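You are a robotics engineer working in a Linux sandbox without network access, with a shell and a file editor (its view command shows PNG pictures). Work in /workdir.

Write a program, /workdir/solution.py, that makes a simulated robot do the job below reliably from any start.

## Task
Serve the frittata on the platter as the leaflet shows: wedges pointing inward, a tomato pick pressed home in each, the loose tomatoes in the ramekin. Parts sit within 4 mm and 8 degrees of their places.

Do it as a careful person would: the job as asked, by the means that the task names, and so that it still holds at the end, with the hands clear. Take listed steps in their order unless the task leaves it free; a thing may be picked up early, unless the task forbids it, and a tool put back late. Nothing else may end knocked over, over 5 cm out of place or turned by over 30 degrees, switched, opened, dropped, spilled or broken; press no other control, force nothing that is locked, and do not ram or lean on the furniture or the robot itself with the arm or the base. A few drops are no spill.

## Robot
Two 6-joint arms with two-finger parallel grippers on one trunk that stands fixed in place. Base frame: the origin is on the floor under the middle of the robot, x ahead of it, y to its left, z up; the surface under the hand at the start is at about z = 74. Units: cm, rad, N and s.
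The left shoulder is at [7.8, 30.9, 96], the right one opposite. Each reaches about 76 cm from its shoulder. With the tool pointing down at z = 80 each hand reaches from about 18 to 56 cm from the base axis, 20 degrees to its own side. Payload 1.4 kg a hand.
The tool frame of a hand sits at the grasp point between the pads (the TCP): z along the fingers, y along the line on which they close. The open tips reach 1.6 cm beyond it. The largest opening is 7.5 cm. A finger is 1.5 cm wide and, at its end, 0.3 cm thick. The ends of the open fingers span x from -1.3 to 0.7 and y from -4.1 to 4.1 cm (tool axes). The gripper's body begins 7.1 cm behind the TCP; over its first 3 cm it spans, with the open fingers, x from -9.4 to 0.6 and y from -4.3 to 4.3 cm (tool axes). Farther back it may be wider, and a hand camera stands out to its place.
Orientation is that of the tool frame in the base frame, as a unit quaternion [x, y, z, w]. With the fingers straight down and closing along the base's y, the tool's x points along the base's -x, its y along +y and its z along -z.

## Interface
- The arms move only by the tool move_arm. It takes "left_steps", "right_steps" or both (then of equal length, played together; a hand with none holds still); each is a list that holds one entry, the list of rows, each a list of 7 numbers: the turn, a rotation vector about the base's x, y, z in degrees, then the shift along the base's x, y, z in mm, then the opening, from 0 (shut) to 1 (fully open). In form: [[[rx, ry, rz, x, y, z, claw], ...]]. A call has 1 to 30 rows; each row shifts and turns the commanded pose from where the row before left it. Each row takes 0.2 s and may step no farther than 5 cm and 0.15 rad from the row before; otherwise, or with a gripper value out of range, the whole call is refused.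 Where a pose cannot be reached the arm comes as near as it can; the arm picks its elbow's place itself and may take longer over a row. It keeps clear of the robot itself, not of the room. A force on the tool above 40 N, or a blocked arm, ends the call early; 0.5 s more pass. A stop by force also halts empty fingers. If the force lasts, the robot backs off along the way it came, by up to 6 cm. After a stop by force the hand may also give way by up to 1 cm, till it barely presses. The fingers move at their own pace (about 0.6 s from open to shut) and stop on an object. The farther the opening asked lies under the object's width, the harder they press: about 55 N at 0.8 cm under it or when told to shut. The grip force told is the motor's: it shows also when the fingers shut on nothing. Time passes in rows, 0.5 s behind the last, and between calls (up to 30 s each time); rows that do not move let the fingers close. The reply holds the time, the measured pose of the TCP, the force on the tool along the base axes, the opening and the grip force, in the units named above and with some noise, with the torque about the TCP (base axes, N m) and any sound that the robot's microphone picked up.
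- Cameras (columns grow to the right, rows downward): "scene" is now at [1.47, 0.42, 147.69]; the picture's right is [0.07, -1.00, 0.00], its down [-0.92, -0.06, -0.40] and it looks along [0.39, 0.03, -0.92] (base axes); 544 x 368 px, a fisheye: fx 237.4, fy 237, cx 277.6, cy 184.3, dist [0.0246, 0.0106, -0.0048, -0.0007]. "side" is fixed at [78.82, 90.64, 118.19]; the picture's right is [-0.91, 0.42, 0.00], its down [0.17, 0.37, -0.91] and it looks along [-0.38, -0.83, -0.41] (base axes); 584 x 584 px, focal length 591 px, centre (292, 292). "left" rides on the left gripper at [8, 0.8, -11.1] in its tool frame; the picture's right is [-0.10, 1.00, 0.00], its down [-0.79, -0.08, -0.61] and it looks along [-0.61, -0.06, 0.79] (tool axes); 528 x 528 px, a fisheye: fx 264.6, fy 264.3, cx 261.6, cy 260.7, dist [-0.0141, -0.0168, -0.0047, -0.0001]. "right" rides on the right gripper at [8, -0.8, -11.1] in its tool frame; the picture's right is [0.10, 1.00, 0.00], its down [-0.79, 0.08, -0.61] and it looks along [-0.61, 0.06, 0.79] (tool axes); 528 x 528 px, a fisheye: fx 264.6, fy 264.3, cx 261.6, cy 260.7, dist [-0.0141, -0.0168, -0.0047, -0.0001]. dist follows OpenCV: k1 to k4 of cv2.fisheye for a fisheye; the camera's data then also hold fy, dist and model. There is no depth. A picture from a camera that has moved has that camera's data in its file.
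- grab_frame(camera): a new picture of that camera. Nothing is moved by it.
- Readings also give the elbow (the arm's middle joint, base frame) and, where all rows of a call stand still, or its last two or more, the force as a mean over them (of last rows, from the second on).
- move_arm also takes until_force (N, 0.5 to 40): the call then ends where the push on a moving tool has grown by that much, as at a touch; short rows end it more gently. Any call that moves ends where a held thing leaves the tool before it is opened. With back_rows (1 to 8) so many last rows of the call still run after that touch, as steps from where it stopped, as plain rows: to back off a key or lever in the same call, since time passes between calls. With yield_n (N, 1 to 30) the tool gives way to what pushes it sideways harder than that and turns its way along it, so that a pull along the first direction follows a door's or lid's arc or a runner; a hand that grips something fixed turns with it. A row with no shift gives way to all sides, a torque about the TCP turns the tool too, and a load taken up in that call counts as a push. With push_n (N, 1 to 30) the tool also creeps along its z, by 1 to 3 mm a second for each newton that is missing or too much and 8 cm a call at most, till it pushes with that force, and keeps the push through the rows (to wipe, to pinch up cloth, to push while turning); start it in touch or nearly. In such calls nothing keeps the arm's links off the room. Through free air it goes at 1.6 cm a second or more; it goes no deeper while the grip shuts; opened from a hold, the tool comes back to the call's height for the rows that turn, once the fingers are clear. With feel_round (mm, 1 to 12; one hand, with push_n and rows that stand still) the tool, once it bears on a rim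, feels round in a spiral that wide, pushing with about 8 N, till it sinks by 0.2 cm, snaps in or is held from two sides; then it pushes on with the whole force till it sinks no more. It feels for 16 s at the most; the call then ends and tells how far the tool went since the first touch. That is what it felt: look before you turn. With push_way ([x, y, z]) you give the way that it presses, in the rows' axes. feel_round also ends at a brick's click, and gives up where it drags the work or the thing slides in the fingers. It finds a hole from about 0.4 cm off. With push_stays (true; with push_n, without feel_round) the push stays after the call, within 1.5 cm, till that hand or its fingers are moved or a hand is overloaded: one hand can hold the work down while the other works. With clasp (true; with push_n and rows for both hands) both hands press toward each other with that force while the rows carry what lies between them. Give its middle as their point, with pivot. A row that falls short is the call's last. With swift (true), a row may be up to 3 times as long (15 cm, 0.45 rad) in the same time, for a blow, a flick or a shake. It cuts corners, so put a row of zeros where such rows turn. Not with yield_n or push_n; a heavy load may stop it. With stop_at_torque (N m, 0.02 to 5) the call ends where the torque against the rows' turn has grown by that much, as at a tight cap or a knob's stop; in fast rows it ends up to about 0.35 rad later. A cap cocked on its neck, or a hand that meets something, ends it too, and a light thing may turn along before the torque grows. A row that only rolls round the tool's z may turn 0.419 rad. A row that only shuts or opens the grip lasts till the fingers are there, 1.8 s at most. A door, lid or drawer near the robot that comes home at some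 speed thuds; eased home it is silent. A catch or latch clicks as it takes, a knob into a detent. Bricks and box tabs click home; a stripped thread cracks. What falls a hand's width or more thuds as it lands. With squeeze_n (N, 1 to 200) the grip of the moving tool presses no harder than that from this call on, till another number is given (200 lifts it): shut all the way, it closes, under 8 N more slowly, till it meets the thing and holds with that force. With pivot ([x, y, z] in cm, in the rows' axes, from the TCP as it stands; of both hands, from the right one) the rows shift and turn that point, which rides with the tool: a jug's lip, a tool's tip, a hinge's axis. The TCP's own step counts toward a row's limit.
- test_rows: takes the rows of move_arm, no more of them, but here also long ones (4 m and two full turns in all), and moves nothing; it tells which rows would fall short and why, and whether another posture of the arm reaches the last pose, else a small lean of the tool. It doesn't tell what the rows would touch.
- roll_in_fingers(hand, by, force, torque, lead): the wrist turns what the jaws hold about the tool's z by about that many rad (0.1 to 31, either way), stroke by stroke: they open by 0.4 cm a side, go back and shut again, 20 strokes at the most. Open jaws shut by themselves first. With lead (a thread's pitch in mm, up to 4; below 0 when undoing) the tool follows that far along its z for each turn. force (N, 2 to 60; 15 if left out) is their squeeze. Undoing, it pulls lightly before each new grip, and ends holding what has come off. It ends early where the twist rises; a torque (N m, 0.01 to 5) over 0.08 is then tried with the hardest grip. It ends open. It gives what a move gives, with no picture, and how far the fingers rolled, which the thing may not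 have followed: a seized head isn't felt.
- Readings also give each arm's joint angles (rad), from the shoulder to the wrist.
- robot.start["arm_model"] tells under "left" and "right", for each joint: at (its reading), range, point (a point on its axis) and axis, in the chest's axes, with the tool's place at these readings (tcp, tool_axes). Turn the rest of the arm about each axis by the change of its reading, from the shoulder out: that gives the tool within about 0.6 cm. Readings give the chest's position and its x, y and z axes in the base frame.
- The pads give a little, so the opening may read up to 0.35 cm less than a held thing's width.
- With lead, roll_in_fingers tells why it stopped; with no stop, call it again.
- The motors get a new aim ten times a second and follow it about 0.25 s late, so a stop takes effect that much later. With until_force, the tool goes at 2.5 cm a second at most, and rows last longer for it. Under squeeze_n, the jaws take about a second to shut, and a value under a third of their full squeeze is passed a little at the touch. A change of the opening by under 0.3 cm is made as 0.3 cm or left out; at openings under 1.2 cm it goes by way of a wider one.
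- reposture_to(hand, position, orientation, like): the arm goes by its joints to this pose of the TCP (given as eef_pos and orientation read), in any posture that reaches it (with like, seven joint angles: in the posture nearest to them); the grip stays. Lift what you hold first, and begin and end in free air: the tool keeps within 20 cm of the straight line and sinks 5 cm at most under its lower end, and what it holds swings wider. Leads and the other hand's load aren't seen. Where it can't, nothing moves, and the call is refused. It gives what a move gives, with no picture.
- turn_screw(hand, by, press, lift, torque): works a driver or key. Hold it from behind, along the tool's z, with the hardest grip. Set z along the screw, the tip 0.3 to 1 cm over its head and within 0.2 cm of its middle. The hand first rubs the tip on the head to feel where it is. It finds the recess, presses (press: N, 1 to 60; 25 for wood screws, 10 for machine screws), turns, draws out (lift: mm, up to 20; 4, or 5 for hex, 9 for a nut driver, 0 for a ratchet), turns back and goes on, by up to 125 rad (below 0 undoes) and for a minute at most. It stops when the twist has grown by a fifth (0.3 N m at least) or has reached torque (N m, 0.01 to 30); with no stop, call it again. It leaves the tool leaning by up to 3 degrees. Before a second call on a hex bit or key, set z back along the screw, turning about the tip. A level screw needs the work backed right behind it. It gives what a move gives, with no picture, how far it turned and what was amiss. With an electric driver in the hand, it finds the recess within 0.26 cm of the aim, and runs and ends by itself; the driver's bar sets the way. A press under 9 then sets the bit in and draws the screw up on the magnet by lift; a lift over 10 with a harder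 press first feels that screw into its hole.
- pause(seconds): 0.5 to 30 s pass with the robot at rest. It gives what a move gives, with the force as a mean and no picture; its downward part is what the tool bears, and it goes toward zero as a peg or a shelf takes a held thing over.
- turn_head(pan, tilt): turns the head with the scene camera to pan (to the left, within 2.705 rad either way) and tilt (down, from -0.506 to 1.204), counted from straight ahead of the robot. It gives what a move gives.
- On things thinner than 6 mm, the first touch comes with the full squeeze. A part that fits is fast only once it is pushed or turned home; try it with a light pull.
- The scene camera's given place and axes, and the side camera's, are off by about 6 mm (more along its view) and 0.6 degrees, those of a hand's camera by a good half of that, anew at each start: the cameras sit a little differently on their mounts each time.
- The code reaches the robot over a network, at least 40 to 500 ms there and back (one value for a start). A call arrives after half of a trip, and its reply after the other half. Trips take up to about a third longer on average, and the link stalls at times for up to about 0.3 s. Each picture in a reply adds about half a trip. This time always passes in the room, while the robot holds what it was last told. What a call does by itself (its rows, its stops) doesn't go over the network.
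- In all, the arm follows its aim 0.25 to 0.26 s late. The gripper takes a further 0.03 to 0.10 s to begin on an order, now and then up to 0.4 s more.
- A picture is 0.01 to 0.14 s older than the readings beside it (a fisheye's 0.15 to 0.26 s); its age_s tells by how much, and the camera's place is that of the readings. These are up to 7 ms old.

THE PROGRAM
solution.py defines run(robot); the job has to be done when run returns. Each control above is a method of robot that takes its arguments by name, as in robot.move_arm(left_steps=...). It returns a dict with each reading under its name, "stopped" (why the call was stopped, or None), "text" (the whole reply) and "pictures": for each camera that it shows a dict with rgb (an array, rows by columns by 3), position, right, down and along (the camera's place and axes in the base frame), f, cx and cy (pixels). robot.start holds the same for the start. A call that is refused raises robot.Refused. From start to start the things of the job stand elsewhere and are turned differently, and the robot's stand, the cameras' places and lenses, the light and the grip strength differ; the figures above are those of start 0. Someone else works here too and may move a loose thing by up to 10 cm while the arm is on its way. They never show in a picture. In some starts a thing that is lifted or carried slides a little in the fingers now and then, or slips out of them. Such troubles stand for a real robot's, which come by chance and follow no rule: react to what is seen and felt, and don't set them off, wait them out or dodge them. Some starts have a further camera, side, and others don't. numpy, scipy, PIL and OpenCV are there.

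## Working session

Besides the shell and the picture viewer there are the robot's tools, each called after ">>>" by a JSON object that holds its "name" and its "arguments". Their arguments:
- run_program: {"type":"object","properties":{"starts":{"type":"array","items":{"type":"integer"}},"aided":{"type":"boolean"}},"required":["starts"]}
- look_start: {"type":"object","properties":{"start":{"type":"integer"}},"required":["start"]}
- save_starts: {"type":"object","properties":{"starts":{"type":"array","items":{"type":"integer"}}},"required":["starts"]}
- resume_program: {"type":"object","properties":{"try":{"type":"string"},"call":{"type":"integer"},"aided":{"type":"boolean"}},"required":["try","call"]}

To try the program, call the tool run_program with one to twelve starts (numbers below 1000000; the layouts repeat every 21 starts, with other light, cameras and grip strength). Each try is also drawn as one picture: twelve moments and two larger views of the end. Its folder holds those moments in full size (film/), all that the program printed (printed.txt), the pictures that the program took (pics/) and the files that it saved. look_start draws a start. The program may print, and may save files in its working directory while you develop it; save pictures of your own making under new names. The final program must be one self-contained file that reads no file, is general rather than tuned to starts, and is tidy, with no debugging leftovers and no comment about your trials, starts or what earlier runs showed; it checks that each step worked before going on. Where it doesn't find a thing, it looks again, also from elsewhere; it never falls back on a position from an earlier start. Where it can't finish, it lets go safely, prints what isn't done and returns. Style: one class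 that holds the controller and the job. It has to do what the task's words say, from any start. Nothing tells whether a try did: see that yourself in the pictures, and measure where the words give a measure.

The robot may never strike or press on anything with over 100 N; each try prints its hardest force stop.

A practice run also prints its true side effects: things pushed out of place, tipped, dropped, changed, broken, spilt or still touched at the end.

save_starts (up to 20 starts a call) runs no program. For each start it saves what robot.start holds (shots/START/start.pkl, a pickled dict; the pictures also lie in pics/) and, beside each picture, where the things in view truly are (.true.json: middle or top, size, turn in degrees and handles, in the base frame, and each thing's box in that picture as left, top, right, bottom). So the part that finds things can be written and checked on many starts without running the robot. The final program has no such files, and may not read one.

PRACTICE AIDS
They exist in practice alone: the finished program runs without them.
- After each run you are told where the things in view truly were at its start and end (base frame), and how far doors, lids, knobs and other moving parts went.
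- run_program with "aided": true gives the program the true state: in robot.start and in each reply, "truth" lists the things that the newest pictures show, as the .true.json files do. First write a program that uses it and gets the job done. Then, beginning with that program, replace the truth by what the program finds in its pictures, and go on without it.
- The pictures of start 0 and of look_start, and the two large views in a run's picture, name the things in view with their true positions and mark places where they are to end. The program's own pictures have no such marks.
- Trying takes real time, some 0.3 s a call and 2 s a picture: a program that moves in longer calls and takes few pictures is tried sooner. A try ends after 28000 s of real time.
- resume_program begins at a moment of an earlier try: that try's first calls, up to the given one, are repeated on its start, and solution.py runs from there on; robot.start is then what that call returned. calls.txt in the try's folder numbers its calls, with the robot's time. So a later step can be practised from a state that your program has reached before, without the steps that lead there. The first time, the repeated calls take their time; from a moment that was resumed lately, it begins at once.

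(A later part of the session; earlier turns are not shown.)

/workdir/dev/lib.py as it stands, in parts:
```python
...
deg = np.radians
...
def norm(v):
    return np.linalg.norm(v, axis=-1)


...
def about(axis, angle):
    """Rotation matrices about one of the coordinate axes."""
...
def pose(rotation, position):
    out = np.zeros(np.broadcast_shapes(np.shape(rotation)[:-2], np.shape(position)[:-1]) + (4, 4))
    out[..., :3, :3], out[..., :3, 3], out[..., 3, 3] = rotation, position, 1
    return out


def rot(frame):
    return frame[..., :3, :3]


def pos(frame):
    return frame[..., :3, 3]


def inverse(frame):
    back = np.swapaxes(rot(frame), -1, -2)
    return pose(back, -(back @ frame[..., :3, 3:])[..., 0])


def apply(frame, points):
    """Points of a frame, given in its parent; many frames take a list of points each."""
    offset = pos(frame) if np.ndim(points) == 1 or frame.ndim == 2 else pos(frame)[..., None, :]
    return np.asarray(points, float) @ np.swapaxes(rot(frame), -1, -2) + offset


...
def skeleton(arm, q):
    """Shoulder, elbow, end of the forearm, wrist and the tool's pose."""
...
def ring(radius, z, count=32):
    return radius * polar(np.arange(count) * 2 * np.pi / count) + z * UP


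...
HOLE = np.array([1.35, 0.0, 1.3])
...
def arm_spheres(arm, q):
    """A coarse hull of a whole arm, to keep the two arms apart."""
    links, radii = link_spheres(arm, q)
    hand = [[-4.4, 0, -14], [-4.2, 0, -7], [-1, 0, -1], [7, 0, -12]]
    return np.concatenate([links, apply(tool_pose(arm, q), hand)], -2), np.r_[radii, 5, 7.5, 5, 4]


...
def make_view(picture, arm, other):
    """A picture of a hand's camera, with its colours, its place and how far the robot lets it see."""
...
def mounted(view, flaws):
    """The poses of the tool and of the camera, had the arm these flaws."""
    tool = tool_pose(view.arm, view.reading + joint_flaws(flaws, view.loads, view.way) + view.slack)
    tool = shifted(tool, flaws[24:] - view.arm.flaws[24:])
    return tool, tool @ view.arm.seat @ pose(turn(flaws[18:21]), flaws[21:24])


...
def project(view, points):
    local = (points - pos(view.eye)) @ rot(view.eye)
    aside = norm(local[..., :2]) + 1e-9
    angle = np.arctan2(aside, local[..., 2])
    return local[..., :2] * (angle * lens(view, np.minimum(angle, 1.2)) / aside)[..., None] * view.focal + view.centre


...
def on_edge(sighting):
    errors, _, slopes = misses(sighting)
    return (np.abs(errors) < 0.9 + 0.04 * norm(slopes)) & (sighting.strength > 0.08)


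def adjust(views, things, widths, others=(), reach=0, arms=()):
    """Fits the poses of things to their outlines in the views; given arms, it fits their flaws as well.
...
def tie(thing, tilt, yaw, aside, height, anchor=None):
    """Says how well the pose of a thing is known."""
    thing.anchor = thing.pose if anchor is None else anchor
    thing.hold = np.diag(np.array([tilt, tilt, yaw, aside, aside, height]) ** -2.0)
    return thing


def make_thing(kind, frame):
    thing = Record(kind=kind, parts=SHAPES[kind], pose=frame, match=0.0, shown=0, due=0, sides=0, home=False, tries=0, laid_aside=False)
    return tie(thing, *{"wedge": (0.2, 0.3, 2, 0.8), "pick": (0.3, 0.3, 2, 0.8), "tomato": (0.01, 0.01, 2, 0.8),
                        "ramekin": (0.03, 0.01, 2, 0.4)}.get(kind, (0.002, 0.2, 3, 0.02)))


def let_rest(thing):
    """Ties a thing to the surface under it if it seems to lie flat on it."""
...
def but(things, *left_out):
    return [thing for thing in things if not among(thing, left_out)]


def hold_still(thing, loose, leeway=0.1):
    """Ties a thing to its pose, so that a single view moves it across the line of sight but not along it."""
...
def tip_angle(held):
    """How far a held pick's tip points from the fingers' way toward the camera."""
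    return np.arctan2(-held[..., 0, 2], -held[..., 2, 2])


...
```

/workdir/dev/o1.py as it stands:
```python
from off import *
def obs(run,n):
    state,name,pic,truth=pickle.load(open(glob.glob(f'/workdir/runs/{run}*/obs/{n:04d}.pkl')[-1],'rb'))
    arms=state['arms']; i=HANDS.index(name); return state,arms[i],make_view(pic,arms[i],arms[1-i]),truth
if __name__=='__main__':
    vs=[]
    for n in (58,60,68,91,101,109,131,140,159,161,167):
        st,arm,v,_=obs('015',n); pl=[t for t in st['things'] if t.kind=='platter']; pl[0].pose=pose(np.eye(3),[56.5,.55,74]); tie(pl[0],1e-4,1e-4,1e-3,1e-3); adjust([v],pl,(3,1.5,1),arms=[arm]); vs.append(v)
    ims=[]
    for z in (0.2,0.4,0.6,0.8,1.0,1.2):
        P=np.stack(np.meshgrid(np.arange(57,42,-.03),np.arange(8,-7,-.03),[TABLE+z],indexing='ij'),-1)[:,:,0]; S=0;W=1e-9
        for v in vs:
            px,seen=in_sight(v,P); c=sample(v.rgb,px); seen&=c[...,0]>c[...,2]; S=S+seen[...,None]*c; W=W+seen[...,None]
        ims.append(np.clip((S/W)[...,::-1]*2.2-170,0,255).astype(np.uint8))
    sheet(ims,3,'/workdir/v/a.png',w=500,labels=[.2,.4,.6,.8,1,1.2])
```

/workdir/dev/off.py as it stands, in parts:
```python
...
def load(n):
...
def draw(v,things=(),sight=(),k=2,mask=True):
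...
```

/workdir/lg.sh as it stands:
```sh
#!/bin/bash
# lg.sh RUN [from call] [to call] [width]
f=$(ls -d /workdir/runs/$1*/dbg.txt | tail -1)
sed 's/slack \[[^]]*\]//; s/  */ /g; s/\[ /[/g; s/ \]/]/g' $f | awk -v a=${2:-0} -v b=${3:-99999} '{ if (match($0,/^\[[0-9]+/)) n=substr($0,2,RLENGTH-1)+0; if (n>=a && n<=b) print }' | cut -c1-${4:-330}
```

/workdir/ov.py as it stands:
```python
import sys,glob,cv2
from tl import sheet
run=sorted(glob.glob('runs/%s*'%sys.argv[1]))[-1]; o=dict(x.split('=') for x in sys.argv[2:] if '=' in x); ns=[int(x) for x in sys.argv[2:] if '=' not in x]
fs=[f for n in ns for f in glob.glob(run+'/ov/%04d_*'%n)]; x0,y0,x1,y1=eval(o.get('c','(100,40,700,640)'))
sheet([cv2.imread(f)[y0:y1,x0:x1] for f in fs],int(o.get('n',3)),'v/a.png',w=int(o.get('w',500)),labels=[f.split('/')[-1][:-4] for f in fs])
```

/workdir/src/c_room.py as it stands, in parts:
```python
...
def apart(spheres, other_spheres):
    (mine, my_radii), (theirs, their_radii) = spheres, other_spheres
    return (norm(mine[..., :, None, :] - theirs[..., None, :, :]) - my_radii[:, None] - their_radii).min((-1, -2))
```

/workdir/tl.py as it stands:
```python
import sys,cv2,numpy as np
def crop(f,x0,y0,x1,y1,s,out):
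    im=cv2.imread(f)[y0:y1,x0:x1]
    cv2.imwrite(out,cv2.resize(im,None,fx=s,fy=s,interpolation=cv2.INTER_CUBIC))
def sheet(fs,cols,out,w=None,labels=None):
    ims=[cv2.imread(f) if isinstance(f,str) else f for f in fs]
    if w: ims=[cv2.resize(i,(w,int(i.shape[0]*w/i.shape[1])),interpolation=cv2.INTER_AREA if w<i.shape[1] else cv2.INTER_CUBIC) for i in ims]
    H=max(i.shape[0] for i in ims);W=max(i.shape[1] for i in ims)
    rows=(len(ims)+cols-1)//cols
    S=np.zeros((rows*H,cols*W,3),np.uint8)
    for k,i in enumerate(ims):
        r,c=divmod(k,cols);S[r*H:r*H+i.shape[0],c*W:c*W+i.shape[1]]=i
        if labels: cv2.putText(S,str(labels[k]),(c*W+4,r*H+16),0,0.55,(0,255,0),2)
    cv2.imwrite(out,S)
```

```bash
cd /workdir/dev; python - <<'E'
from off import *
def seg(a,b,n=30): return np.linspace(a,b,n)
for run,ns in (('033_start5',(98,100,102)),('032_start18',(106,))):
  for n in ns:
    _,d=pickle.load(open(f'/workdir/runs/{run}/ck/{n:04d}.pkl','rb')); L,R=d['arms']
    S=[]
    for a in (L,R):
        sh,el,en,wr,T=skeleton(a,a.reading); S.append(dict(up=seg(sh,el),fore=seg(el,en),link=seg(en,wr),body=seg(wr,apply(T,[-4,0,-7])),fing=seg(apply(T,[-4,0,-7]),pos(T)),cam=apply(T,[[8,0,-11]])))
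        print(a.name,pos(T),a.reading,'wr',wr,'en',en,'el',el)
    D=sorted((norm(p[:,None]-q).min().round(1),i,j) for i,p in S[0].items() for j,q in S[1].items())
    print(n,'apart %.1f'%apart(arm_spheres(L,L.reading),arm_spheres(R,R.reading)),D[:6])
print(L.low,L.high,L.links,L.tcp)
E
```

```text
left [ 34.6  -17.38  77.07] [-1.06  1.16  0.61  1.12 -0.19 -1.24] wr [ 32.36 -15.39  94.02] en [ 31.46 -13.8  101.19] el [ 19.29   7.72 106.2 ]
right [ 29.66 -28.99  96.99] [0.03 0.   1.62 1.5  0.01 0.01] wr [ 33.69 -28.98 113.71] en [ 33.53 -28.98 121.11] el [  8.35 -29.81 122.38]
98 apart 3.8 [(np.float64(14.2), 'body', 'fing'), (np.float64(14.2), 'link', 'fing'), (np.float64(15.1), 'fore', 'fing'), (np.float64(15.5), 'fore', 'body'), (np.float64(15.5), 'link', 'body'), (np.float64(16.6), 'fing', 'fing')]
left [ 34.59 -17.32  77.12] [-1.06  1.15  0.62  1.12 -0.19 -1.24] wr [ 32.36 -15.34  94.07] en [ 31.45 -13.74 101.24] el [ 19.28   7.76 106.29]
right [ 29.66 -28.99  96.99] [0.03 0.   1.62 1.5  0.01 0.01] wr [ 33.69 -28.98 113.71] en [ 33.53 -28.98 121.11] el [  8.35 -29.81 122.38]
100 apart 3.9 [(np.float64(14.2), 'body', 'fing'), (np.float64(14.2), 'link', 'fing'), (np.float64(15.2), 'fore', 'fing'), (np.float64(15.5), 'fore', 'body'), (np.float64(15.5), 'link', 'body'), (np.float64(16.6), 'fing', 'fing')]
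left [ 34.69 -17.56  78.09] [-1.06  1.14  0.61  1.13 -0.19 -1.24] wr [ 32.34 -15.39  95.  ] en [ 31.4  -13.72 102.15] el [ 19.19   7.89 106.63]
right [ 29.66 -28.99  96.99] [0.03 0.   1.62 1.5  0.01 0.01] wr [ 33.69 -28.98 113.71] en [ 33.53 -28.98 121.11] el [  8.35 -29.81 122.38]
102 apart 3.8 [(np.float64(13.9), 'body', 'fing'), (np.float64(14.0), 'link', 'fing'), (np.float64(15.2), 'fore', 'fing'), (np.float64(15.3), 'link', 'body'), (np.float64(15.4), 'fore', 'body'), (np.float64(15.8), 'fing', 'fing')]
left [28.42 36.74 96.77] [ 0.21  0.04  1.58  1.53 -0.   -0.21] wr [ 32.98  36.82 113.36] en [ 33.06  36.83 120.76] el [  8.43  31.54 122.11]
right [26.25 25.73 81.84] [1.25 1.14 0.49 1.06 0.06 0.4 ] wr [24.37 22.54 98.64] en [ 23.36  19.48 105.3 ] el [ 15.44  -4.42 106.74]
106 apart 1.1 [(np.float64(12.8), 'fing', 'body'), (np.float64(12.9), 'fing', 'fing'), (np.float64(14.9), 'fing', 'link'), (np.float64(17.1), 'body', 'body'), (np.float64(17.1), 'cam', 'link'), (np.float64(17.2), 'body', 'link')]
[-3.02 -1.54 -0.21 -1.3  -1.54 -2.06] [2.58 2.06 2.81 1.78 1.54 2.06] [np.float64(2.0005919999999997), np.float64(26.399700755879792), np.float64(25.224951932560742), np.float64(7.399868305411411)] [ 4.39  0.   16.64]
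```

```bash
cd /workdir; ./lg.sh 033_start18 48 900 200 | grep "TAKE\|INSPECT\|PRINT\|SIGHT\|snap\|SLIDE" | sed 's/ gap .* cost/ c/; s/ at \[.*//; s/platter \[.*//' | cut -c1-130; ./lg.sh 033_start18 500 560 250 | grep -v "release\|SET_DOWN"
```

```text
[48 118s] TAKE right tomato [34.66 -14.07 75.2] c 1.5 ybt [100. 0. 23.]
[67 189s] TAKE left pick [35.8 -0.72 75.19] c 1.6 ybt [-14. 0. 22.]
[84 231s] SLIDE_PLATTER
[100 269s] PRINT trying again: the hand is not on the rim
[100 269s] SLIDE_PLATTER
[117 308s] PRINT trying again: the hand is not on the rim
[117 308s] SLIDE_PLATTER
[132 338s] TAKE right ramekin [68.88 -23.06 73.94] c 0.0 ybt [-45. 15. 30.]
[156 394s] INSPECT ramekin d [0.09 0.17 0. 0.02 0.01 0.07] m0.87/168 local [0.06 0.04 0.84] 40 
[156 394s] TAKE right tomato [29.15 -19.3 75.21] c 0.0 ybt [60. 0. 15.]
[174 432s] TAKE right tomato [36.69 -35.54 75.2] c 0.0 ybt [-40. 0. 15.]
[193 476s] TAKE right tomato [76.43 -23.88 75.21] c 1.3 ybt [20. 0. 54.]
[215 530s] TAKE right tomato [28.76 -39.99 75.19] c 1.5 ybt [-90. 0. 23.]
[235 578s] TAKE left wedge [35.11 18.95 75.29] c 1.0 ybt [11. -0. 23.]
[259 637s] INSPECT wedge d [0.07 0.36 -1.47 -0.41 0.14 -0.06] m0.83/199 local [-0.43 -0.08 -0.02] -2 
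[259 637s] TAKE left wedge [48.88 -3.31 76.07] c 2.0 ybt [-35. 0. 38.]
[280 684s] INSPECT wedge d [-0. 0.11 -2.22 0.38 0.23 -0.01] m0.94/200 local [0.22 0.32 -0.04] -2 
[280 684s] TAKE left wedge [49.62 -3.31 76.06] c 3.5 ybt [-35. 0. 38.]
[299 727s] INSPECT wedge d [0.06 0.08 1.05 0.31 0.19 -0.04] m0.92/200 local [0.2 0.38 -0.04] 1 
[299 727s] TAKE left wedge [49.61 -3.24 76.06] c 5.0 ybt [-32. 0. 38.]
[318 769s] INSPECT wedge d [-0.03 -0.16 0.39 0.39 0.12 -0.03] m0.91/200 local [0.21 0.28 -0.04] 0 
[318 769s] TAKE left wedge [42.96 29.2 76.5] c 0.5 ybt [-42. 0. 38.]
[340 819s] INSPECT wedge d [0.31 -0.22 -0.03 -0.13 0.08 0.] m0.94/194 local [-0.07 -0.15 0.03] -0 
[340 819s] TAKE left wedge [55.27 31.2 76.54] c 0.8 ybt [90. 0. 30.]
[363 875s] INSPECT wedge d [-0.33 0.16 0.58 0.03 0.02 0.13] m0.89/200 local [0. 0.2 0.] 1 
[363 875s] TAKE left wedge [45.41 40.86 76.52] c 0.3 ybt [80. -0. 0.]
[385 921s] INSPECT wedge d [-0.2 0.02 -0.16 0.04 0.12 0.01] m0.94/200 local [0.09 -0.17 0.02] -0 
[385 921s] TAKE left wedge [60.7 22.31 76.48] c 1.0 ybt [-1. 0. 22.]
[405 965s] INSPECT wedge d [-0.09 -0.3 0.33 -0.11 0.08 0.14] m0.89/200 local [0.22 0.16 0.01] 0 
[405 965s] TAKE left wedge [42.09 10.64 76.11] c 1.7 ybt [-93. -0. -0.]
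[425 1005s] INSPECT wedge d [0.13 -0.21 -0.06 -0.07 0.1 0.15] m0.94/200 local [0.1 0.03 0.03] 0 
[425 1005s] TAKE left wedge [60.88 46.04 75.28] c 1.2 ybt [27. -0. 30.]
[450 1063s] INSPECT wedge d [-0.03 -0.05 -0.13 -0.03 0.14 0.03] m0.97/200 local [0.1 0.01 0.04] 0 
[450 1063s] TAKE right pick [55.02 -38.08 75.17] c 0.1 ybt [-98. 0. 7.]
[465 1106s] SIGHT [0.1 0.14 0.97] b105->104 y0.00
[472 1120s] SIGHT [0.11 0.13 1.02] b104->51 y-0.05
[481 1136s] SIGHT [0.09 0.15 1.02] b51->48 y-0.05
 TEXT 494 heard: snap
[510 1203s] INSPECT wedge d [0.01 0.02 2.78 -0. 0.11 -0.04] m0.83/299 local [-0.03 -0.07 -0.01] 1 
[510 1203s] TAKE right pick [64.71 -35.3 75.19] c 1.1 ybt [-124. 8. -15.]
[529 1261s] SIGHT [0.25 0.11 0.9] b79->81 y0.06
[536 1275s] SIGHT [0.24 0.15 0.93] b81->44 y0.05
 TEXT 548 heard: snap
[564 1338s] INSPECT wedge d [0.02 0.1 0.5 0.21 0.05 -0.01] m0.87/298 local [-0.06 -0.07 -0.] -0 
[564 1338s] TAKE right pick [48.12 -43.26 75.18] c 0.3 ybt [14. -8. 0.]
[578 1376s] SIGHT [0.49 0.13 0.77] b97->98 y0.01
[585 1390s] SIGHT [0.44 0.14 0.84] b98->51 y-0.01
[594 1406s] SIGHT [0.45 0.15 0.81] b51->47 y-0.02
 TEXT 609 heard: snap
[625 1478s] INSPECT wedge d [0.13 0.12 -0.51 0.12 0.4 -0.03] m0.82/323 local [-0.15 0.33 -0.05] 0 
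[625 1478s] TAKE left wedge [49.51 -3.13 76.05] c 6.5 ybt [-33. 0. 38.]
[647 1533s] INSPECT wedge d [-0.33 -0.14 -2.6 -0.16 0.15 0.09] m0.81/300 local [-0.23 0.15 -0.03] -3 
[647 1533s] TAKE right pick [27.01 24.25 75.19] c 1.9 ybt [76. 0. 30.]
[662 1576s] SIGHT [0.9 0.08 0.58] b122->124 y-0.05
[669 1589s] SIGHT [0.96 0.14 0.84] b124->52 y0.09
[678 1606s] SIGHT [0.95 0.15 0.95] b52->45 y0.11
 TEXT 704 heard: snap
[715 1688s] INSPECT wedge d [0.02 -0.09 0.09 0.03 -0.09 -0.01] m0.90/309 local [-0.05 0. -0.] 0 
[715 1688s] TAKE right pick [47.79 -30.44 75.18] c 3.0 ybt [-120. -8. -30.]
[730 1732s] SIGHT [0.28 0.13 1.32] b65->64 y0.03
[737 1745s] SIGHT [0.26 0.13 1.34] b64->48 y0.02
 TEXT 750 heard: snap
[766 1812s] INSPECT wedge d [0.26 -0.05 0.71 0.1 0.14 -0.01] m0.84/306 local [-0.16 0.03 -0.01] 1 
[766 1812s] TAKE right pick [27.18 -27.28 75.22] c 5.1 ybt [-7. -8. -23.]
[787 1867s] TAKE right pick [35.25 -40.44 75.19] c 0.4 ybt [-77. 0. 23.]
[802 1911s] SIGHT [0.19 0.09 0.68] b123->124 y-0.03
[809 1924s] SIGHT [0.21 0.15 0.72] b124->62 y0.01
[818 1939s] SIGHT [0.17 0.16 0.75] b62->44 y-0.02
 TEXT 857 heard: snap
[873 2064s] INSPECT wedge d [0.02 -0.17 -0.73 0.15 0.03 -0.01] m0.82/304 local [-0.09 0.06 -0.01] 0 
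[501 1183s] settle r 2 [-0.06 -0.03 0.03]
[502 1183s] obs r | wedge [50.13 5.64 76.12] 21.9 d[0.01 0.04 -5.85 0.1 0.13 0.01] m0.71/139 true [49.9, 5.2, 76.3] 25.0/1
[504 1189s] settle r 2 [0.1 0.12 0.06]
[505 1190s] fingers 3.9 [(3.92, 0.1)]
[510 1203s] INSPECT wedge d [0.01 0.02 2.78 -0. 0.11 -0.04] m0.83/299 local [-0.03 -0.07 -0.01] 1 platter [41.76 1.46 74.] -3.2 elev [67, 61]
[510 1203s] STEP 21 {'ramekin': 1, 'tomato': 4, 'wedge': 5, 'pick': 0} 1 real 1060
[510 1203s] TAKE right pick [64.71 -35.3 75.19] gap 4.0 cost 1.1 ybt [-124. 8. -15.] at [-0. 0. -0.]
[514 1222s] obs r | pick [64.52 -35.22 75.19] 100.3 d[0.84 -0.12 2.3 -0.19 0.08 -0.] m0.94/63 true [64.7, -35.3, 75.2] -121.0/105
[515 1225s] settle r 1 [0.05 0.02 0.02]
[519 1236s] settle r 4 [0.03 0.05 0.13]
[521 1239s] fingers 0.0 [(2.34, 1.3)]
[522 1239s] obs r | pick [64.39 -34.89 75.19] 141.5 d[-3.87 16.22 4.67 -0.13 0.33 -0.] m0.89/54 true [64.6, -35.0, 75.2] 177.0/95
[523 1242s] line lack [0.01 0.11 -0.03] [-1.0, 0.8, -0.5]
[523 1242s] PIVOT
[523 1242s] PARK
[529 1261s] SIGHT [0.25 0.11 0.9] b79->81 y0.06 at [43.76 -5.98 89.15] tilt 71 true [43.7, -6.4, 89.1] -127.0/69 hs [1.98 -0.64 -0.85 -0.46 0.83 -0.12]
[534 1275s] fingers 0.0 [(2.16, 17.7)]
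[536 1275s] SIGHT [0.24 0.15 0.93] b81->44 y0.05 at [43.76 -5.91 89.17] tilt 34 true [43.7, -6.4, 89.1] -131.0/33 hs [2.2 0.25 -0.04 0.06 0.86 0.]
[536 1275s] PARK
[538 1285s] PIERCE
[540 1290s] obs r | wedge [42.25 10.53 76.11] 86.7 d[-0.31 -0.4 -0.09 -0.06 -0. -0.05] m0.93/81 true [42.0, 10.1, 76.1] 88.0/0 | HELD [0.21 0.16 0.92] at [42.46 11.77 85.12] d[0.89 1.49 -0.15 -0.03 0.01 -0.] m0.79/52 b45 true [42.2, 11.3, 85.1] -83.0
[541 1292s] line lack [-0.13 -0.08 -0.21] [0.9, 1.9, 0.0]
[542 1292s] obs r | wedge [42.28 10.48 76.11] 86.6 d[0.01 0.02 -0.11 0.03 -0.05 0.] m0.99/73 true [42.0, 10.1, 76.1] 88.0/0 | HELD [0.2 0.16 0.93] at [42.53 12.22 82.33] d[-0.5 0.18 -0.32 -0.01 0. 0.01] m0.85/52 b45 true [42.3, 11.7, 82.3] -83.0/2
[544 1298s] settle r 2 [0.06 0.03 0.03]
[545 1301s] line lack [-0.01 0.03 -0.19] [3.1, 2.3, 0.4]
[546 1304s] line lack [-0.08 -0.04 -0.11] [2.6, 0.8, 0.6]
[547 1306s] press [1.2, 2.3, 2.8] [42.35 11.75 79.05]
 TEXT 548 heard: snap
[548 1307s] press [0.8, 1.4, 8.0] [42.25 11.66 78.69]
[549 1308s] TRUE_UP
[550 1308s] obs r | wedge [42.45 10.4 76.09] 86.7 d[-0.02 -0.01 0.11 0.18 -0.1 -0.02] m0.86/99 true [42.2, 10.0, 76.1] 87.0/0
[552 1314s] settle r 2 [0.04 0. -0.08]
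[553 1314s] obs r | wedge [42.32 10.82 76.1] 87.2 d[-0.01 -0.01 -0.21 0.09 0.3 0.01] m0.82/103 true [42.1, 10.3, 76.2] 88.0/0
[555 1320s] settle r 2 [0.01 0.01 0.03]
[556 1320s] obs r | wedge [42.39 10.72 76.11] 85.8 d[0.03 -0.01 -0.55 0.13 0.21 0.] m0.87/101 true [42.2, 10.1, 76.2] 87.0/0
[558 1326s] settle r 2 [0.1 0.12 0.08]
[559 1327s] fingers 4.0 [(3.96, 0.0)]
```

```bash
cd /workdir; ./lg.sh 033_start18 84 132 200; ./lg.sh 033_start18 235 450 400 | grep -o "HELD \[[^]]*\].*m[0-9.]*/[0-9]*" | sed 's/ at .* m/ m/' | tr '\n' ';'; grep -n "" runs/033_start18/calls.txt | sed -n '92,101p' | cut -c1-150;  ./lg.sh 033_start18 818 873 200 | grep -v "settle\|release" | cut -c1-150
```

```text
[84 231s] obs l | pick [27.01 24.25 75.19] -16.7 d[4.18 1.43 -1.2 -0.04 0.22 0.07] m0.93/61 true [26.6, 23.7, 75.2] 76.0/99
[84 231s] STEP 2 {'ramekin': 0, 'tomato': 0, 'wedge': 0, 'pick': 0} 0 real 193
[84 231s] SLIDE_PLATTER
[87 242s] obs r | platter [56.61 1.27 73.98] -0.6 d[0. -0.01 -0.26 -0.06 -0.03 -0.02] m1.00/93 true [56.5, 1.0, 74.8] -90.0/0
[88 245s] settle r 1 [0.05 -0.14 -0.02]
[90 250s] settle r 2 [0.04 -0.04 -0.21]
[92 253s] fingers 0.0 [(0.4, 31.0)]
 TEXT 96 stopped in row 10 (right hand): the held thing left the tool; the commanded pose is now the measured one
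[98 266s] fingers 2.0 [(2.0, 0.1)]
[100 269s] obs r | platter [52.68 0.99 74.] -2.3 d[0.07 -0.06 -1.72 -1.14 -0.28 0.02] m1.00/81 true [52.6, 0.5, 74.8] -92.0/0
[100 269s] PRINT trying again: the hand is not on the rim
[100 269s] STEP 3 {'ramekin': 0, 'tomato': 0, 'wedge': 0, 'pick': 0} 0 real 221
[100 269s] RECOVER
[100 269s] SLIDE_PLATTER
[100 269s] PARK
[103 279s] obs r | platter [52.72 0.74 73.99] -2.4 d[-0.05 0.08 -0.09 0.04 -0.25 -0.02] m1.00/92 true [52.6, 0.5, 74.8] -92.0/0
[104 282s] settle r 1 [0.04 -0.01 -0.03]
[106 287s] settle r 2 [0.07 -0.03 -0.19]
[108 290s] fingers 0.0 [(0.42, 31.4)]
 TEXT 113 stopped in row 7 (right hand): the held thing left the tool; the commanded pose is now the measured one
[115 305s] fingers 2.0 [(2.0, 0.1)]
[117 308s] obs r | platter [46.9 0.29 74.] -4.3 d[0.05 -0.05 -1.86 -0.37 -0.59 0.02] m1.00/81 true [46.9, -0.3, 74.8] -94.0/0
[117 308s] PRINT trying again: the hand is not on the rim
[117 308s] STEP 4 {'ramekin': 0, 'tomato': 0, 'wedge': 0, 'pick': 0} 0 real 253
[117 308s] RECOVER
[117 308s] SLIDE_PLATTER
[119 311s] obs r | platter [46.93 0.05 73.98] -4.5 d[-0.06 0.05 -0.16 0.03 -0.25 -0.02] m1.00/90 true [46.9, -0.3, 74.8] -94.0/0
[120 314s] settle r 1 [0.11 0.07 0.03]
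[122 320s] settle r 2 [0.09 0.02 0.06]
[124 322s] fingers 0.0 [(0.56, 30.6)]
[130 335s] fingers 2.0 [(2.0, 0.2)]
[132 338s] obs r | platter [41.77 1.54 74.] -3.3 d[0.11 -0.03 1.13 0.51 0.45 0.01] m1.00/92 true [41.7, 1.0, 74.8] -93.0/0
[132 338s] STEP 5 {'ramekin': 0, 'tomato': 0, 'wedge': 0, 'pick': 0} 0 real 279
[132 338s] TAKE right ramekin [68.88 -23.06 73.94] gap 2.6 cost 0.0 ybt [-45. 15. 30.] at [-2.7 -2.68 2.2]
HELD [0.31 0.03 0.86] m0.93/58;HELD [-0.02 0.24 0.83] m0.98/53;HELD [1.08 -0.29 0.66] m0.83/41;HELD [1. -0.28 0.52] m0.74/39;HELD [1.21 -0.19 0.56] m0.82/44;HELD [0.84 0.09 0.86] m0.95/59;HELD [0.84 0.09 0.86] m0.91/44;HELD [0.82 0.07 1.08] m0.92/61;HELD [0.82 0.07 1.08] m0.74/47;HELD [-0.72 0.07 1.24] m0.97/90;HELD [-0.7 0.06 1.24] m0.94/89;HELD [-0.19 0.03 1.66] m0.94/94;HELD [-0.19 0.04 1.64] m0.92/93;HELD [-0.69 -0. 1.19] m0.98/90;HELD [0.28 0.03 1.08] m0.92/93;HELD [0.24 0.04 1.11] m1.00/93;92:92 253.2 s move_arm
93:93 255.8 s move_arm
94:94 258.4 s move_arm
95:95 261.0 s move_arm
96:96 263.9 s move_arm
97:97 264.9 s move_arm
98:98 265.9 s move_arm
99:99 268.6 s move_arm
100:100 268.8 s grab_frame
101:101 276.3 s move_arm
[818 1939s] SIGHT [0.17 0.16 0.75] b62->44 y-0.02 at [44.09 -5.9 89.26] tilt 34 true [50.3, -4.5, 79.1] -94.0/0 hs [1.86 -0.18 -0.14 -0.09 0.76 0.09]
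[818 1939s] PARK
[820 1950s] PIERCE
[822 1955s] obs r | wedge [33.63 -2.62 76.13] -153.3 d[0.44 -0.29 -0.09 0.04 -0.03 -0.06] m0.87/100 true [33.5, -3.1, 76.1] -153.0/0 | HELD [0.14 0.16
[823 1958s] line lack [-0.1 -0.01 -0.03] [0.8, 0.8, -0.3]
[824 1958s] obs r | wedge [33.64 -2.66 76.12] -153.8 d[0.02 0. -0.5 0.02 -0.04 -0.01] m0.81/100 true [33.5, -3.1, 76.1] -153.0/0 | HELD [0.15 0.14 0.7
[827 1967s] line lack [0.03 -0.03 -0.86] [1.3, -1.1, 5.2]
[828 1969s] line lack [-0. 0.02 0.08] [1.8, 0.3, -1.3]
[829 1969s] obs r | wedge [33.93 -2.43 76.12] -153.6 d[-0.01 0.02 0.18 0.29 0.23 -0.] m0.73/100 true [33.8, -2.9, 76.1] -153.0/0 | HELD [0.15 0.13 0.7
[832 1978s] line lack [-0.12 -0.07 -1.06] [0.7, -3.4, 5.2]
[833 1980s] line lack [-0. 0.03 0.15] [-0.3, 1.0, -2.0]
[834 1980s] obs r | wedge [33.94 -2.37 76.12] -153.6 d[-0. 0.01 -0.02 0.01 0.06 0.] m0.72/99 true [33.8, -2.8, 76.1] -153.0/0 | HELD [0.14 0.14 0.78] 
[837 1989s] line lack [0.07 -0.25 -0.77] [-3.4, -1.2, 1.9]
[838 1991s] line lack [-0.04 -0. 0.01] [-0.2, -1.0, -2.1]
[839 1991s] obs r | wedge [34.1 -2.02 76.12] -153.6 d[-0. 0. -0.05 0.15 0.36 -0.] m0.72/100 true [34.0, -2.5, 76.1] -153.0/0 | HELD [0.13 0.13 0.78] a
[842 2000s] line lack [-0.06 -0.23 -1.08] [-1.3, -2.3, 4.5]
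[843 2002s] line lack [-0.01 0.06 0.13] [1.8, 1.0, -1.3]
[844 2002s] obs r | wedge [34.09 -1.97 76.12] -153.9 d[0.01 -0.02 -0.22 -0. 0.04 0.] m0.72/100 true [34.0, -2.4, 76.1] -153.0/0 | HELD [0.12 0.13 0.79
[847 2011s] line lack [0.29 -0.43 -1.11] [-1.2, -0.9, 4.3]
[848 2014s] line lack [-0.06 -0.02 0.16] [-2.2, -0.8, -2.1]
[849 2014s] obs r | wedge [33.99 -1.74 76.11] -156.4 d[0. -0.01 -2.5 -0.1 0.23 -0.] m0.70/100 true [33.9, -2.2, 76.1] -156.0/0 | HELD [0.12 0.13 0.79]
[852 2022s] line lack [0.19 -0.21 -0.07] [-2.2, 0.1, -0.2]
[853 2025s] line lack [0.15 -0.09 -0.04] [-1.0, 0.1, 0.4]
[854 2026s] press [-1.8, 0.1, 3.9] [32.74 -2.9 79.08]
[855 2028s] press [-0.1, 1.7, 7.0] [32.68 -3.01 78.94]
[856 2030s] press [-0.1, 1.5, 11.2] [32.59 -3.11 78.78]
 TEXT 857 heard: snap
[857 2032s] press [-1.0, 1.3, 14.7] [32.51 -3.2 78.66]
[858 2033s] TRUE_UP
[859 2033s] obs r | wedge [34.12 -2.17 76.09] -155.5 d[0.03 -0.07 0.88 0.12 0.18 -0.02] m0.71/136 true [34.0, -2.7, 76.1] -154.0/1
[862 2039s] obs r | wedge [33.81 -2.4 76.11] -153.2 d[-0.03 0.02 0.09 0.1 0.23 0.01] m0.70/138 true [33.8, -3.0, 76.2] -152.0/1
[865 2045s] obs r | wedge [33.72 -2.49 76.1] -150.7 d[-0. 0.02 1.16 0.07 0.15 -0.] m0.69/138 true [33.7, -3.1, 76.2] -150.0/1
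[868 2052s] fingers 4.0 [(3.96, 0.1)]
[873 2064s] INSPECT wedge d [0.02 -0.17 -0.73 0.15 0.03 -0.01] m0.82/304 local [-0.09 0.06 -0.01] 0 platter [41.8 1.46 74.] -3.4 elev [85, 56]
[873 2064s] STEP 28 {'ramekin': 1, 'tomato': 4, 'wedge': 5, 'pick': 0} 6 real 1941
```

```bash
cd /workdir; python ov.py 033_start18 809 818 824 839 n=3 w=520 'c=(220,200,570,550)'
```

```text
(no output)
```

View /workdir/v/a.png

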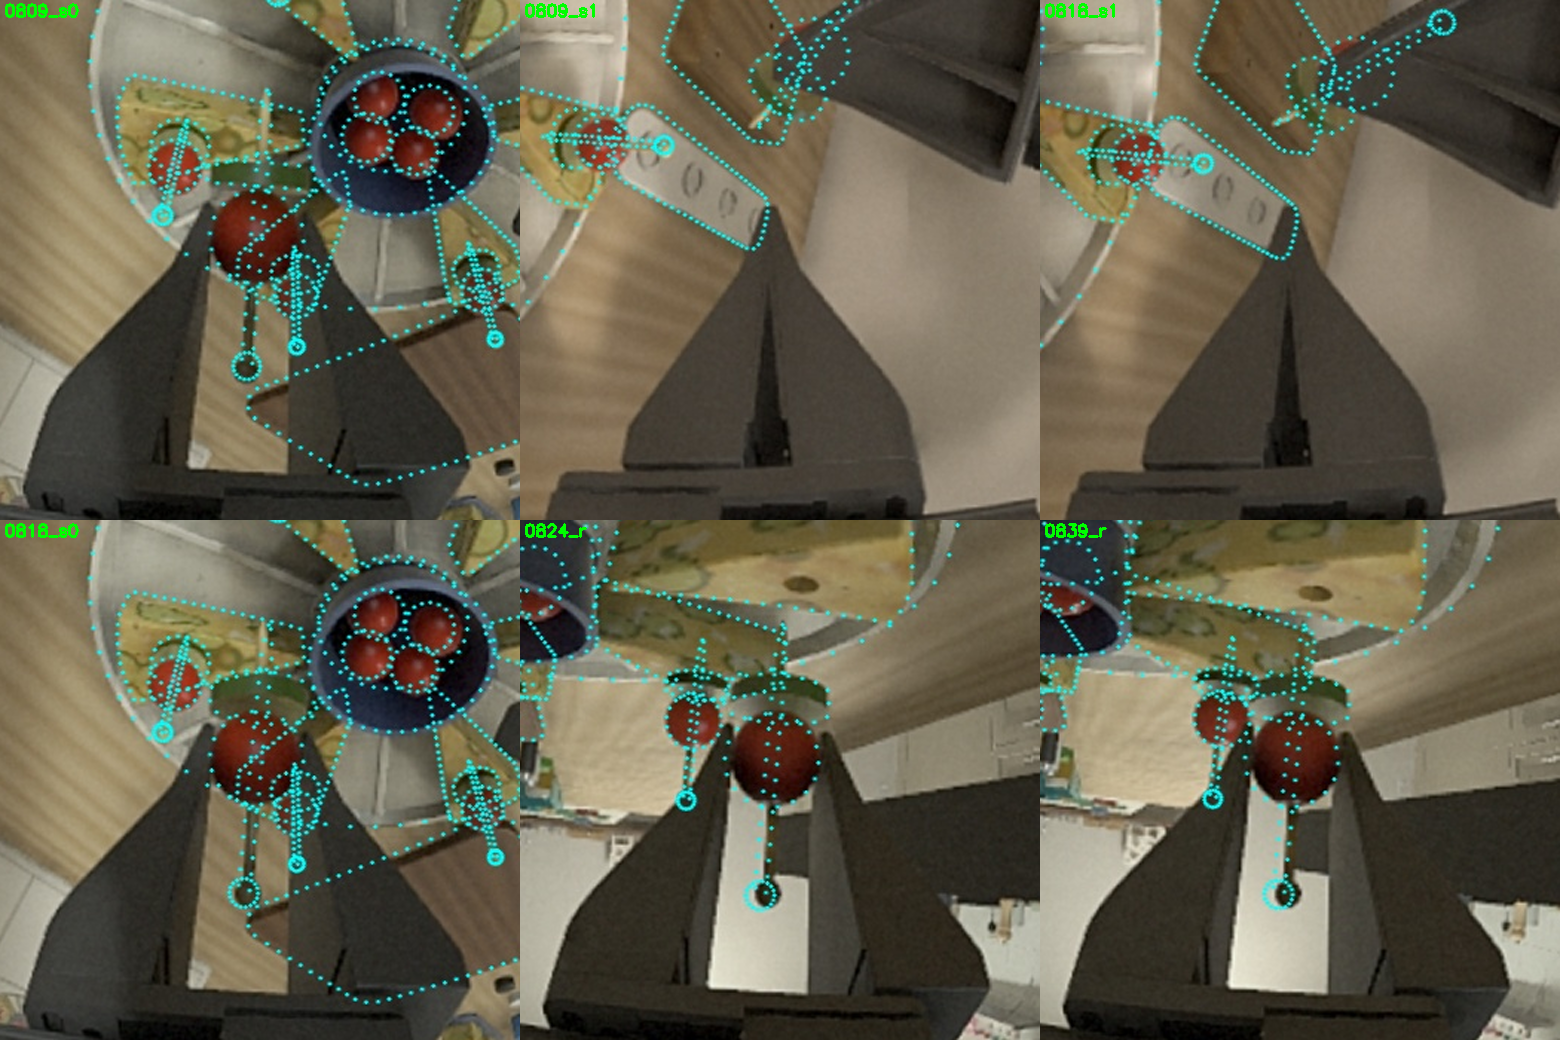

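```bash
cd /workdir/dev; cat > h1.py <<'E'
from o1 import *
ims=[]
for n in (822,824,839,542):
    st,arm,v,T=obs('033_start18',n); w=st['focus'][0]; th=st['things']
    near=[t for t in th if norm(pos(t.pose)-pos(v.tool))<14+1.5*t.parts[0].size]
    adjust([v],[let_rest(w)],(5,2.5),[arm.load,*but(th,w)],30)
    S=adjust([v],[hold_still(t,t is w,.03) for t in near],(4,2,1.2),[arm.load,*but(th,*near)],arms=[arm])
    im=draw(v,[],S,k=2,mask=False)
    for p in project(v,apply(w.pose,HOLE+ring(.4,0,16))): cv2.circle(im,tuple(np.int32((p*2-.5)*16)),14,(255,0,0),-1,cv2.LINE_AA,4)
    print(n,v.slack*1e3,pos(v.eye),pos(w.pose)); ims.append(im[0:700,150:950])
sheet(ims,2,'/workdir/v/a.png',w=800)
E
python h1.py
```

```text
822 [ 0.81  1.08  1.89  1.24 -1.85  0.99] [ 36.98 -16.8   88.52] [33.63 -2.62 76.13]
824 [ 2.88  0.84  0.66  1.18 -2.37 -0.6 ] [ 37.07 -16.87  84.79] [33.65 -2.65 76.12]
839 [ 1.   -0.2   1.46  1.88 -2.48 -0.47] [ 37.52 -16.77  84.55] [34.09 -2.02 76.12]
542 [ 0.82  1.53 -0.73  2.1  -3.25 -1.71] [44.45 -2.26 85.38] [42.28 10.48 76.11]
```

View /workdir/v/a.png

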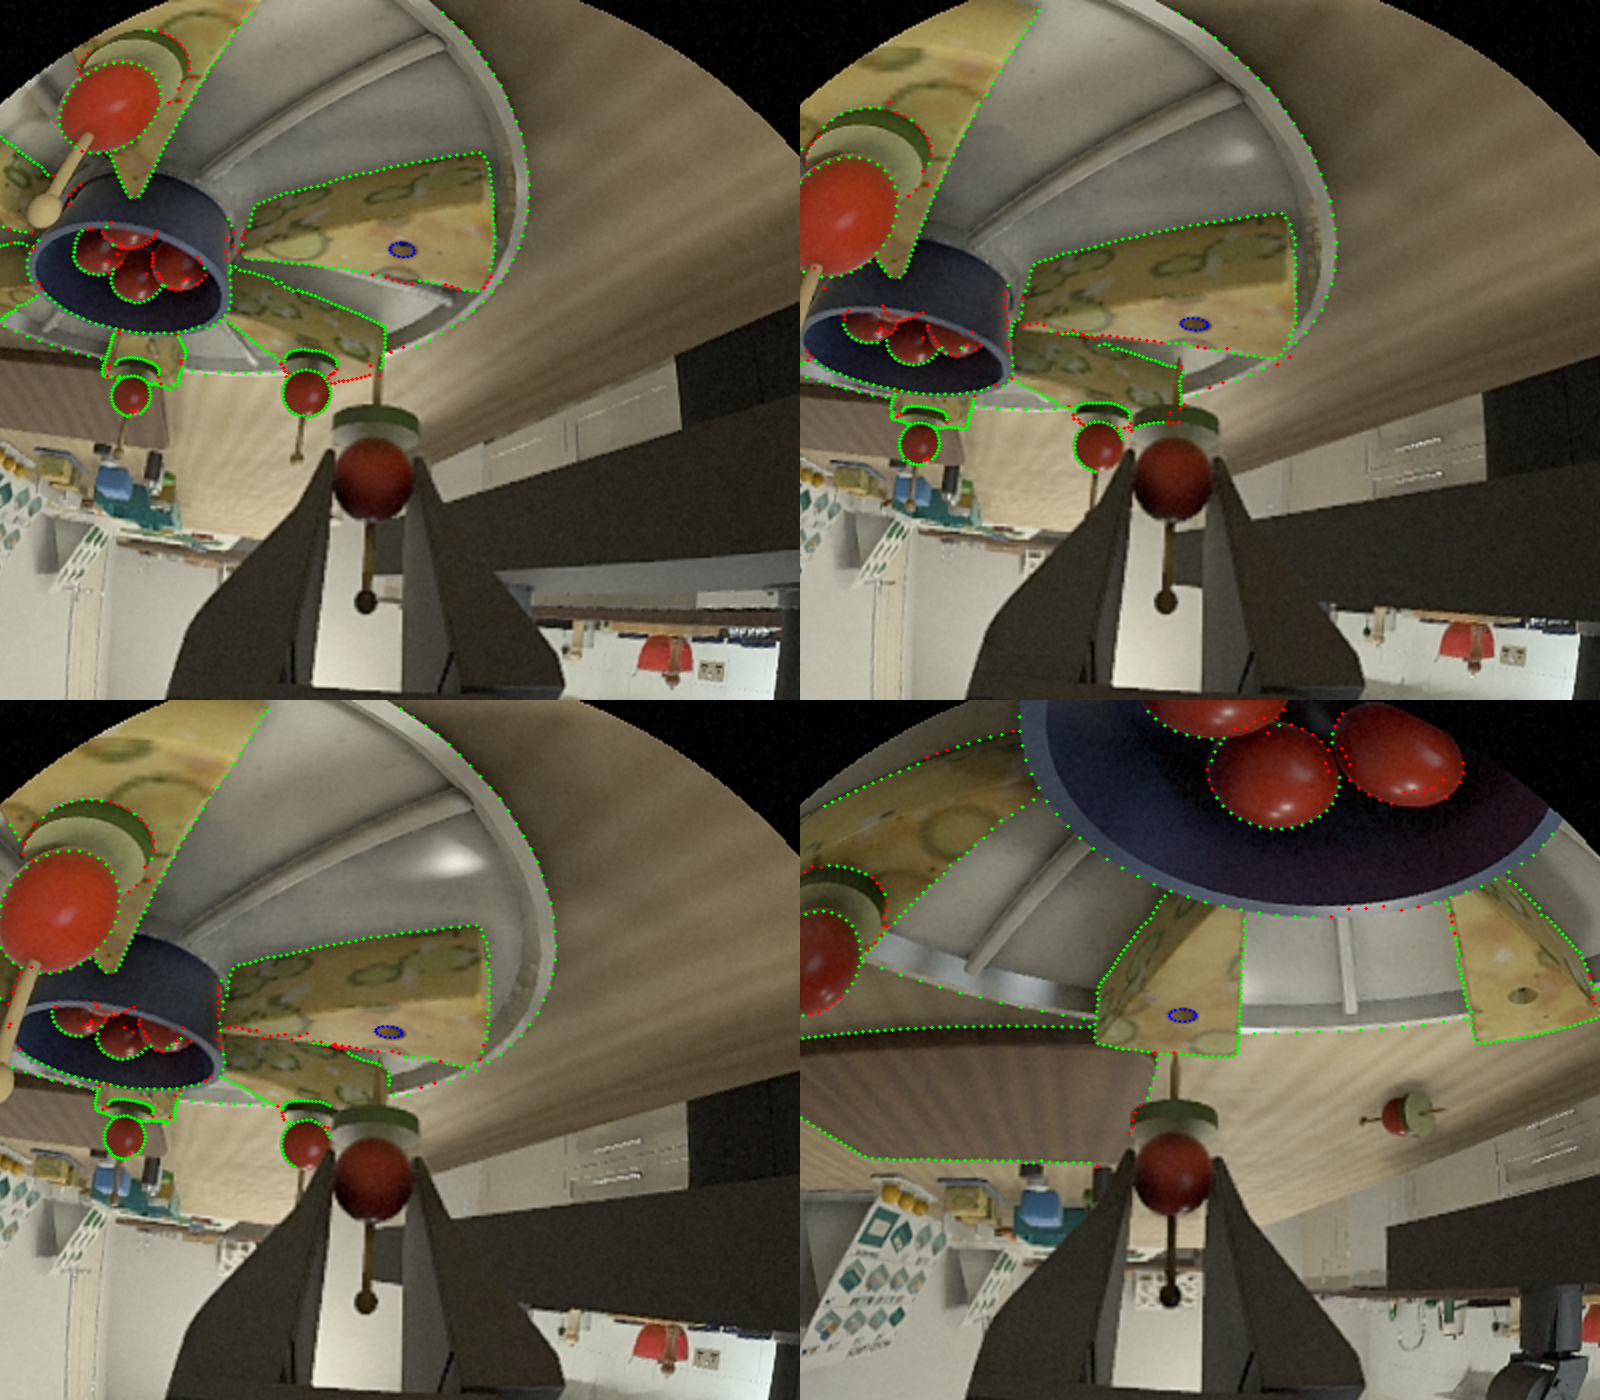

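```bash
cd /workdir/dev; cat > t2.py <<'E'
from off import *
ims=[]
for f in sorted(glob.glob('/workdir/runs/033_start18/two/*.pkl'))+sorted(glob.glob('/workdir/runs/032_start18/two/*.pkl')):
    st,pics,T=pickle.load(open(f,'rb')); L,R=st['arms']; th=st['things']
    vs=[make_view(pics[0],R,L),make_view(pics[1],L,R)]
    near=[t for t in th if any(norm(pos(t.pose)-pos(v.tool))<20+1.5*t.parts[0].size for v in vs)]
    out=[]
    for lm in (0,1):
        best=None
        for angle in tip_angle(R.held), *deg([25,45,65,90,115]):
            for v in vs: v.slack=np.zeros(6); v.tool,v.eye=mounted(v,v.arm.flaws)
            if lm:
                B=[t.pose for t in near]; adjust(vs,[hold_still(t,False,.03) for t in near],(4,2,1.2),but(th,*near),arms=[L,R])
                for t,b in zip(near,B): t.pose=b
            p=make_thing('pick',vs[0].tool@pose(about(1,angle-tip_angle(R.held))@rot(R.held),pos(R.held)))
            S=adjust(vs,[tie(p,.3,.3,.3,.3)],(5,3,1.5,1.2),reach=10,arms=[] if lm else [L,R])
            if best is None or p.shown*p.match>best[0]: best=(p.shown*p.match,inverse(vs[0].tool)@p.pose,p.pose,[on_edge(s).sum() for *_,s in S],[v.slack*1e3 for v in vs],p,S)
            if lm and angle==deg(45): pass
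        out.append('%s b%.0f %s'%(pos(best[1]),np.degrees(tip_angle(best[1])),best[3]))
    m=[u for u in T if 'pick' in u['name'] and u['centre'][2]>84]
    print(f[-8:-4],' | '.join(out),'err',pos(best[2])-m[0]['centre'] if m else '',np.degrees(np.arccos(best[2][2,2])).round()-m[0]['tilt'] if m else '',flush=True)
    if f[-8:-4] in('0818','0536','0481'):
        p=best[5]; c=project(vs[1],pos(p.pose))*4; im=draw(vs[1],[p],best[6],k=4,mask=False); x,y=np.int32(c); ims.append(im[max(y-250,0):y+250,max(x-250,0):x+250])
sheet(ims,3,'/workdir/v/a.png',w=500)
E
python t2.py
```

```text
0465 [0.11 0.13 0.97] b104 [np.int64(38), np.int64(20)] | [0.07 0.13 1.02] b104 [np.int64(40), np.int64(18)] err [ 0.2   0.54 -0.13] 1.0
0472 [0.11 0.13 1.01] b51 [np.int64(45), np.int64(34)] | [0.11 0.07 0.95] b50 [np.int64(40), np.int64(35)] err [ 0.22  0.45 -0.02] 1.0
0481 [0.1  0.15 1.01] b48 [np.int64(39), np.int64(32)] | [0.12 0.11 0.91] b46 [np.int64(41), np.int64(36)] err [0.16 0.39 0.08] -1.0
0529 [0.25 0.12 0.89] b81 [np.int64(33), np.int64(21)] | [0.19 0.11 0.98] b81 [np.int64(34), np.int64(23)] err [ 0.17  0.46 -0.06] 2.0
0536 [0.23 0.15 0.94] b43 [np.int64(43), np.int64(32)] | [0.24 0.12 0.89] b42 [np.int64(40), np.int64(34)] err [0.13 0.46 0.05] 0.0
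0578 [0.48 0.13 0.77] b98 [np.int64(37), np.int64(25)] | [0.44 0.11 0.82] b98 [np.int64(35), np.int64(26)] err [ 0.32  0.52 -0.17] 2.0
0585 [0.43 0.14 0.86] b51 [np.int64(43), np.int64(31)] | [0.49 0.1  0.71] b49 [np.int64(41), np.int64(33)] err [0.19 0.42 0.05] -2.0
0594 [0.46 0.15 0.8 ] b47 [np.int64(46), np.int64(32)] | [0.49 0.12 0.7 ] b46 [np.int64(45), np.int64(32)] err [0.23 0.48 0.06] 0.0
0662 [0.91 0.09 0.56] b124 [np.int64(35), np.int64(18)] | [0.89 0.02 0.57] b125 [np.int64(35), np.int64(24)] err [ 0.23  0.4  -0.01] -2.0
0669 [0.96 0.13 0.83] b52 [np.int64(47), np.int64(35)] | [0.94 0.1  0.8 ] b51 [np.int64(49), np.int64(37)] err [0.15 0.48 0.03] 0.0
0678 [0.95 0.15 0.94] b44 [np.int64(49), np.int64(35)] | [0.97 0.13 0.85] b39 [np.int64(45), np.int64(39)] err [0.14 0.46 0.01] -1.0
0730 [0.26 0.13 1.35] b63 [np.int64(60), np.int64(43)] | [0.25 0.11 1.34] b63 [np.int64(61), np.int64(42)] err  
0737 [0.26 0.13 1.34] b48 [np.int64(43), np.int64(44)] | [0.26 0.1  1.31] b46 [np.int64(42), np.int64(44)] err  
0802 [0.18 0.1  0.7 ] b124 [np.int64(31), np.int64(11)] | [0.15 0.08 0.72] b124 [np.int64(30), np.int64(11)] err  
0809 [0.23 0.15 0.7 ] b62 [np.int64(54), np.int64(24)] | [0.16 0.12 0.81] b62 [np.int64(53), np.int64(26)] err  
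0818 [0.18 0.15 0.73] b43 [np.int64(41), np.int64(27)] | [0.17 0.1  0.7 ] b42 [np.int64(35), np.int64(30)] err  
0232 [-0.02  0.14  1.21] b113 [np.int64(42)] | [-0.04  0.14  1.23] b113 [np.int64(42)] err [-0.01  0.46 -0.03] 1.0
0239 [-0.01  0.14  1.21] b52 [np.int64(46), np.int64(53)] | [0.09 0.14 0.97] b53 [np.int64(39), np.int64(53)] err [-0.19  0.47  0.31] 2.0
0248 [0.02 0.13 1.18] b48 [np.int64(40), np.int64(53)] | [0.13 0.14 0.93] b48 [np.int64(40), np.int64(52)] err [-0.27  0.5   0.34] 4.0
0290 [-0.21  0.12  1.39] b91 [np.int64(47)] | [-0.21  0.12  1.38] b91 [np.int64(47)] err [0.06 0.46 0.06] 2.0
0297 [-0.16  0.1   1.38] b41 [np.int64(43), np.int64(50)] | [-0.08  0.06  1.12] b39 [np.int64(34), np.int64(52)] err [-0.16  0.37  0.26] 2.0
```

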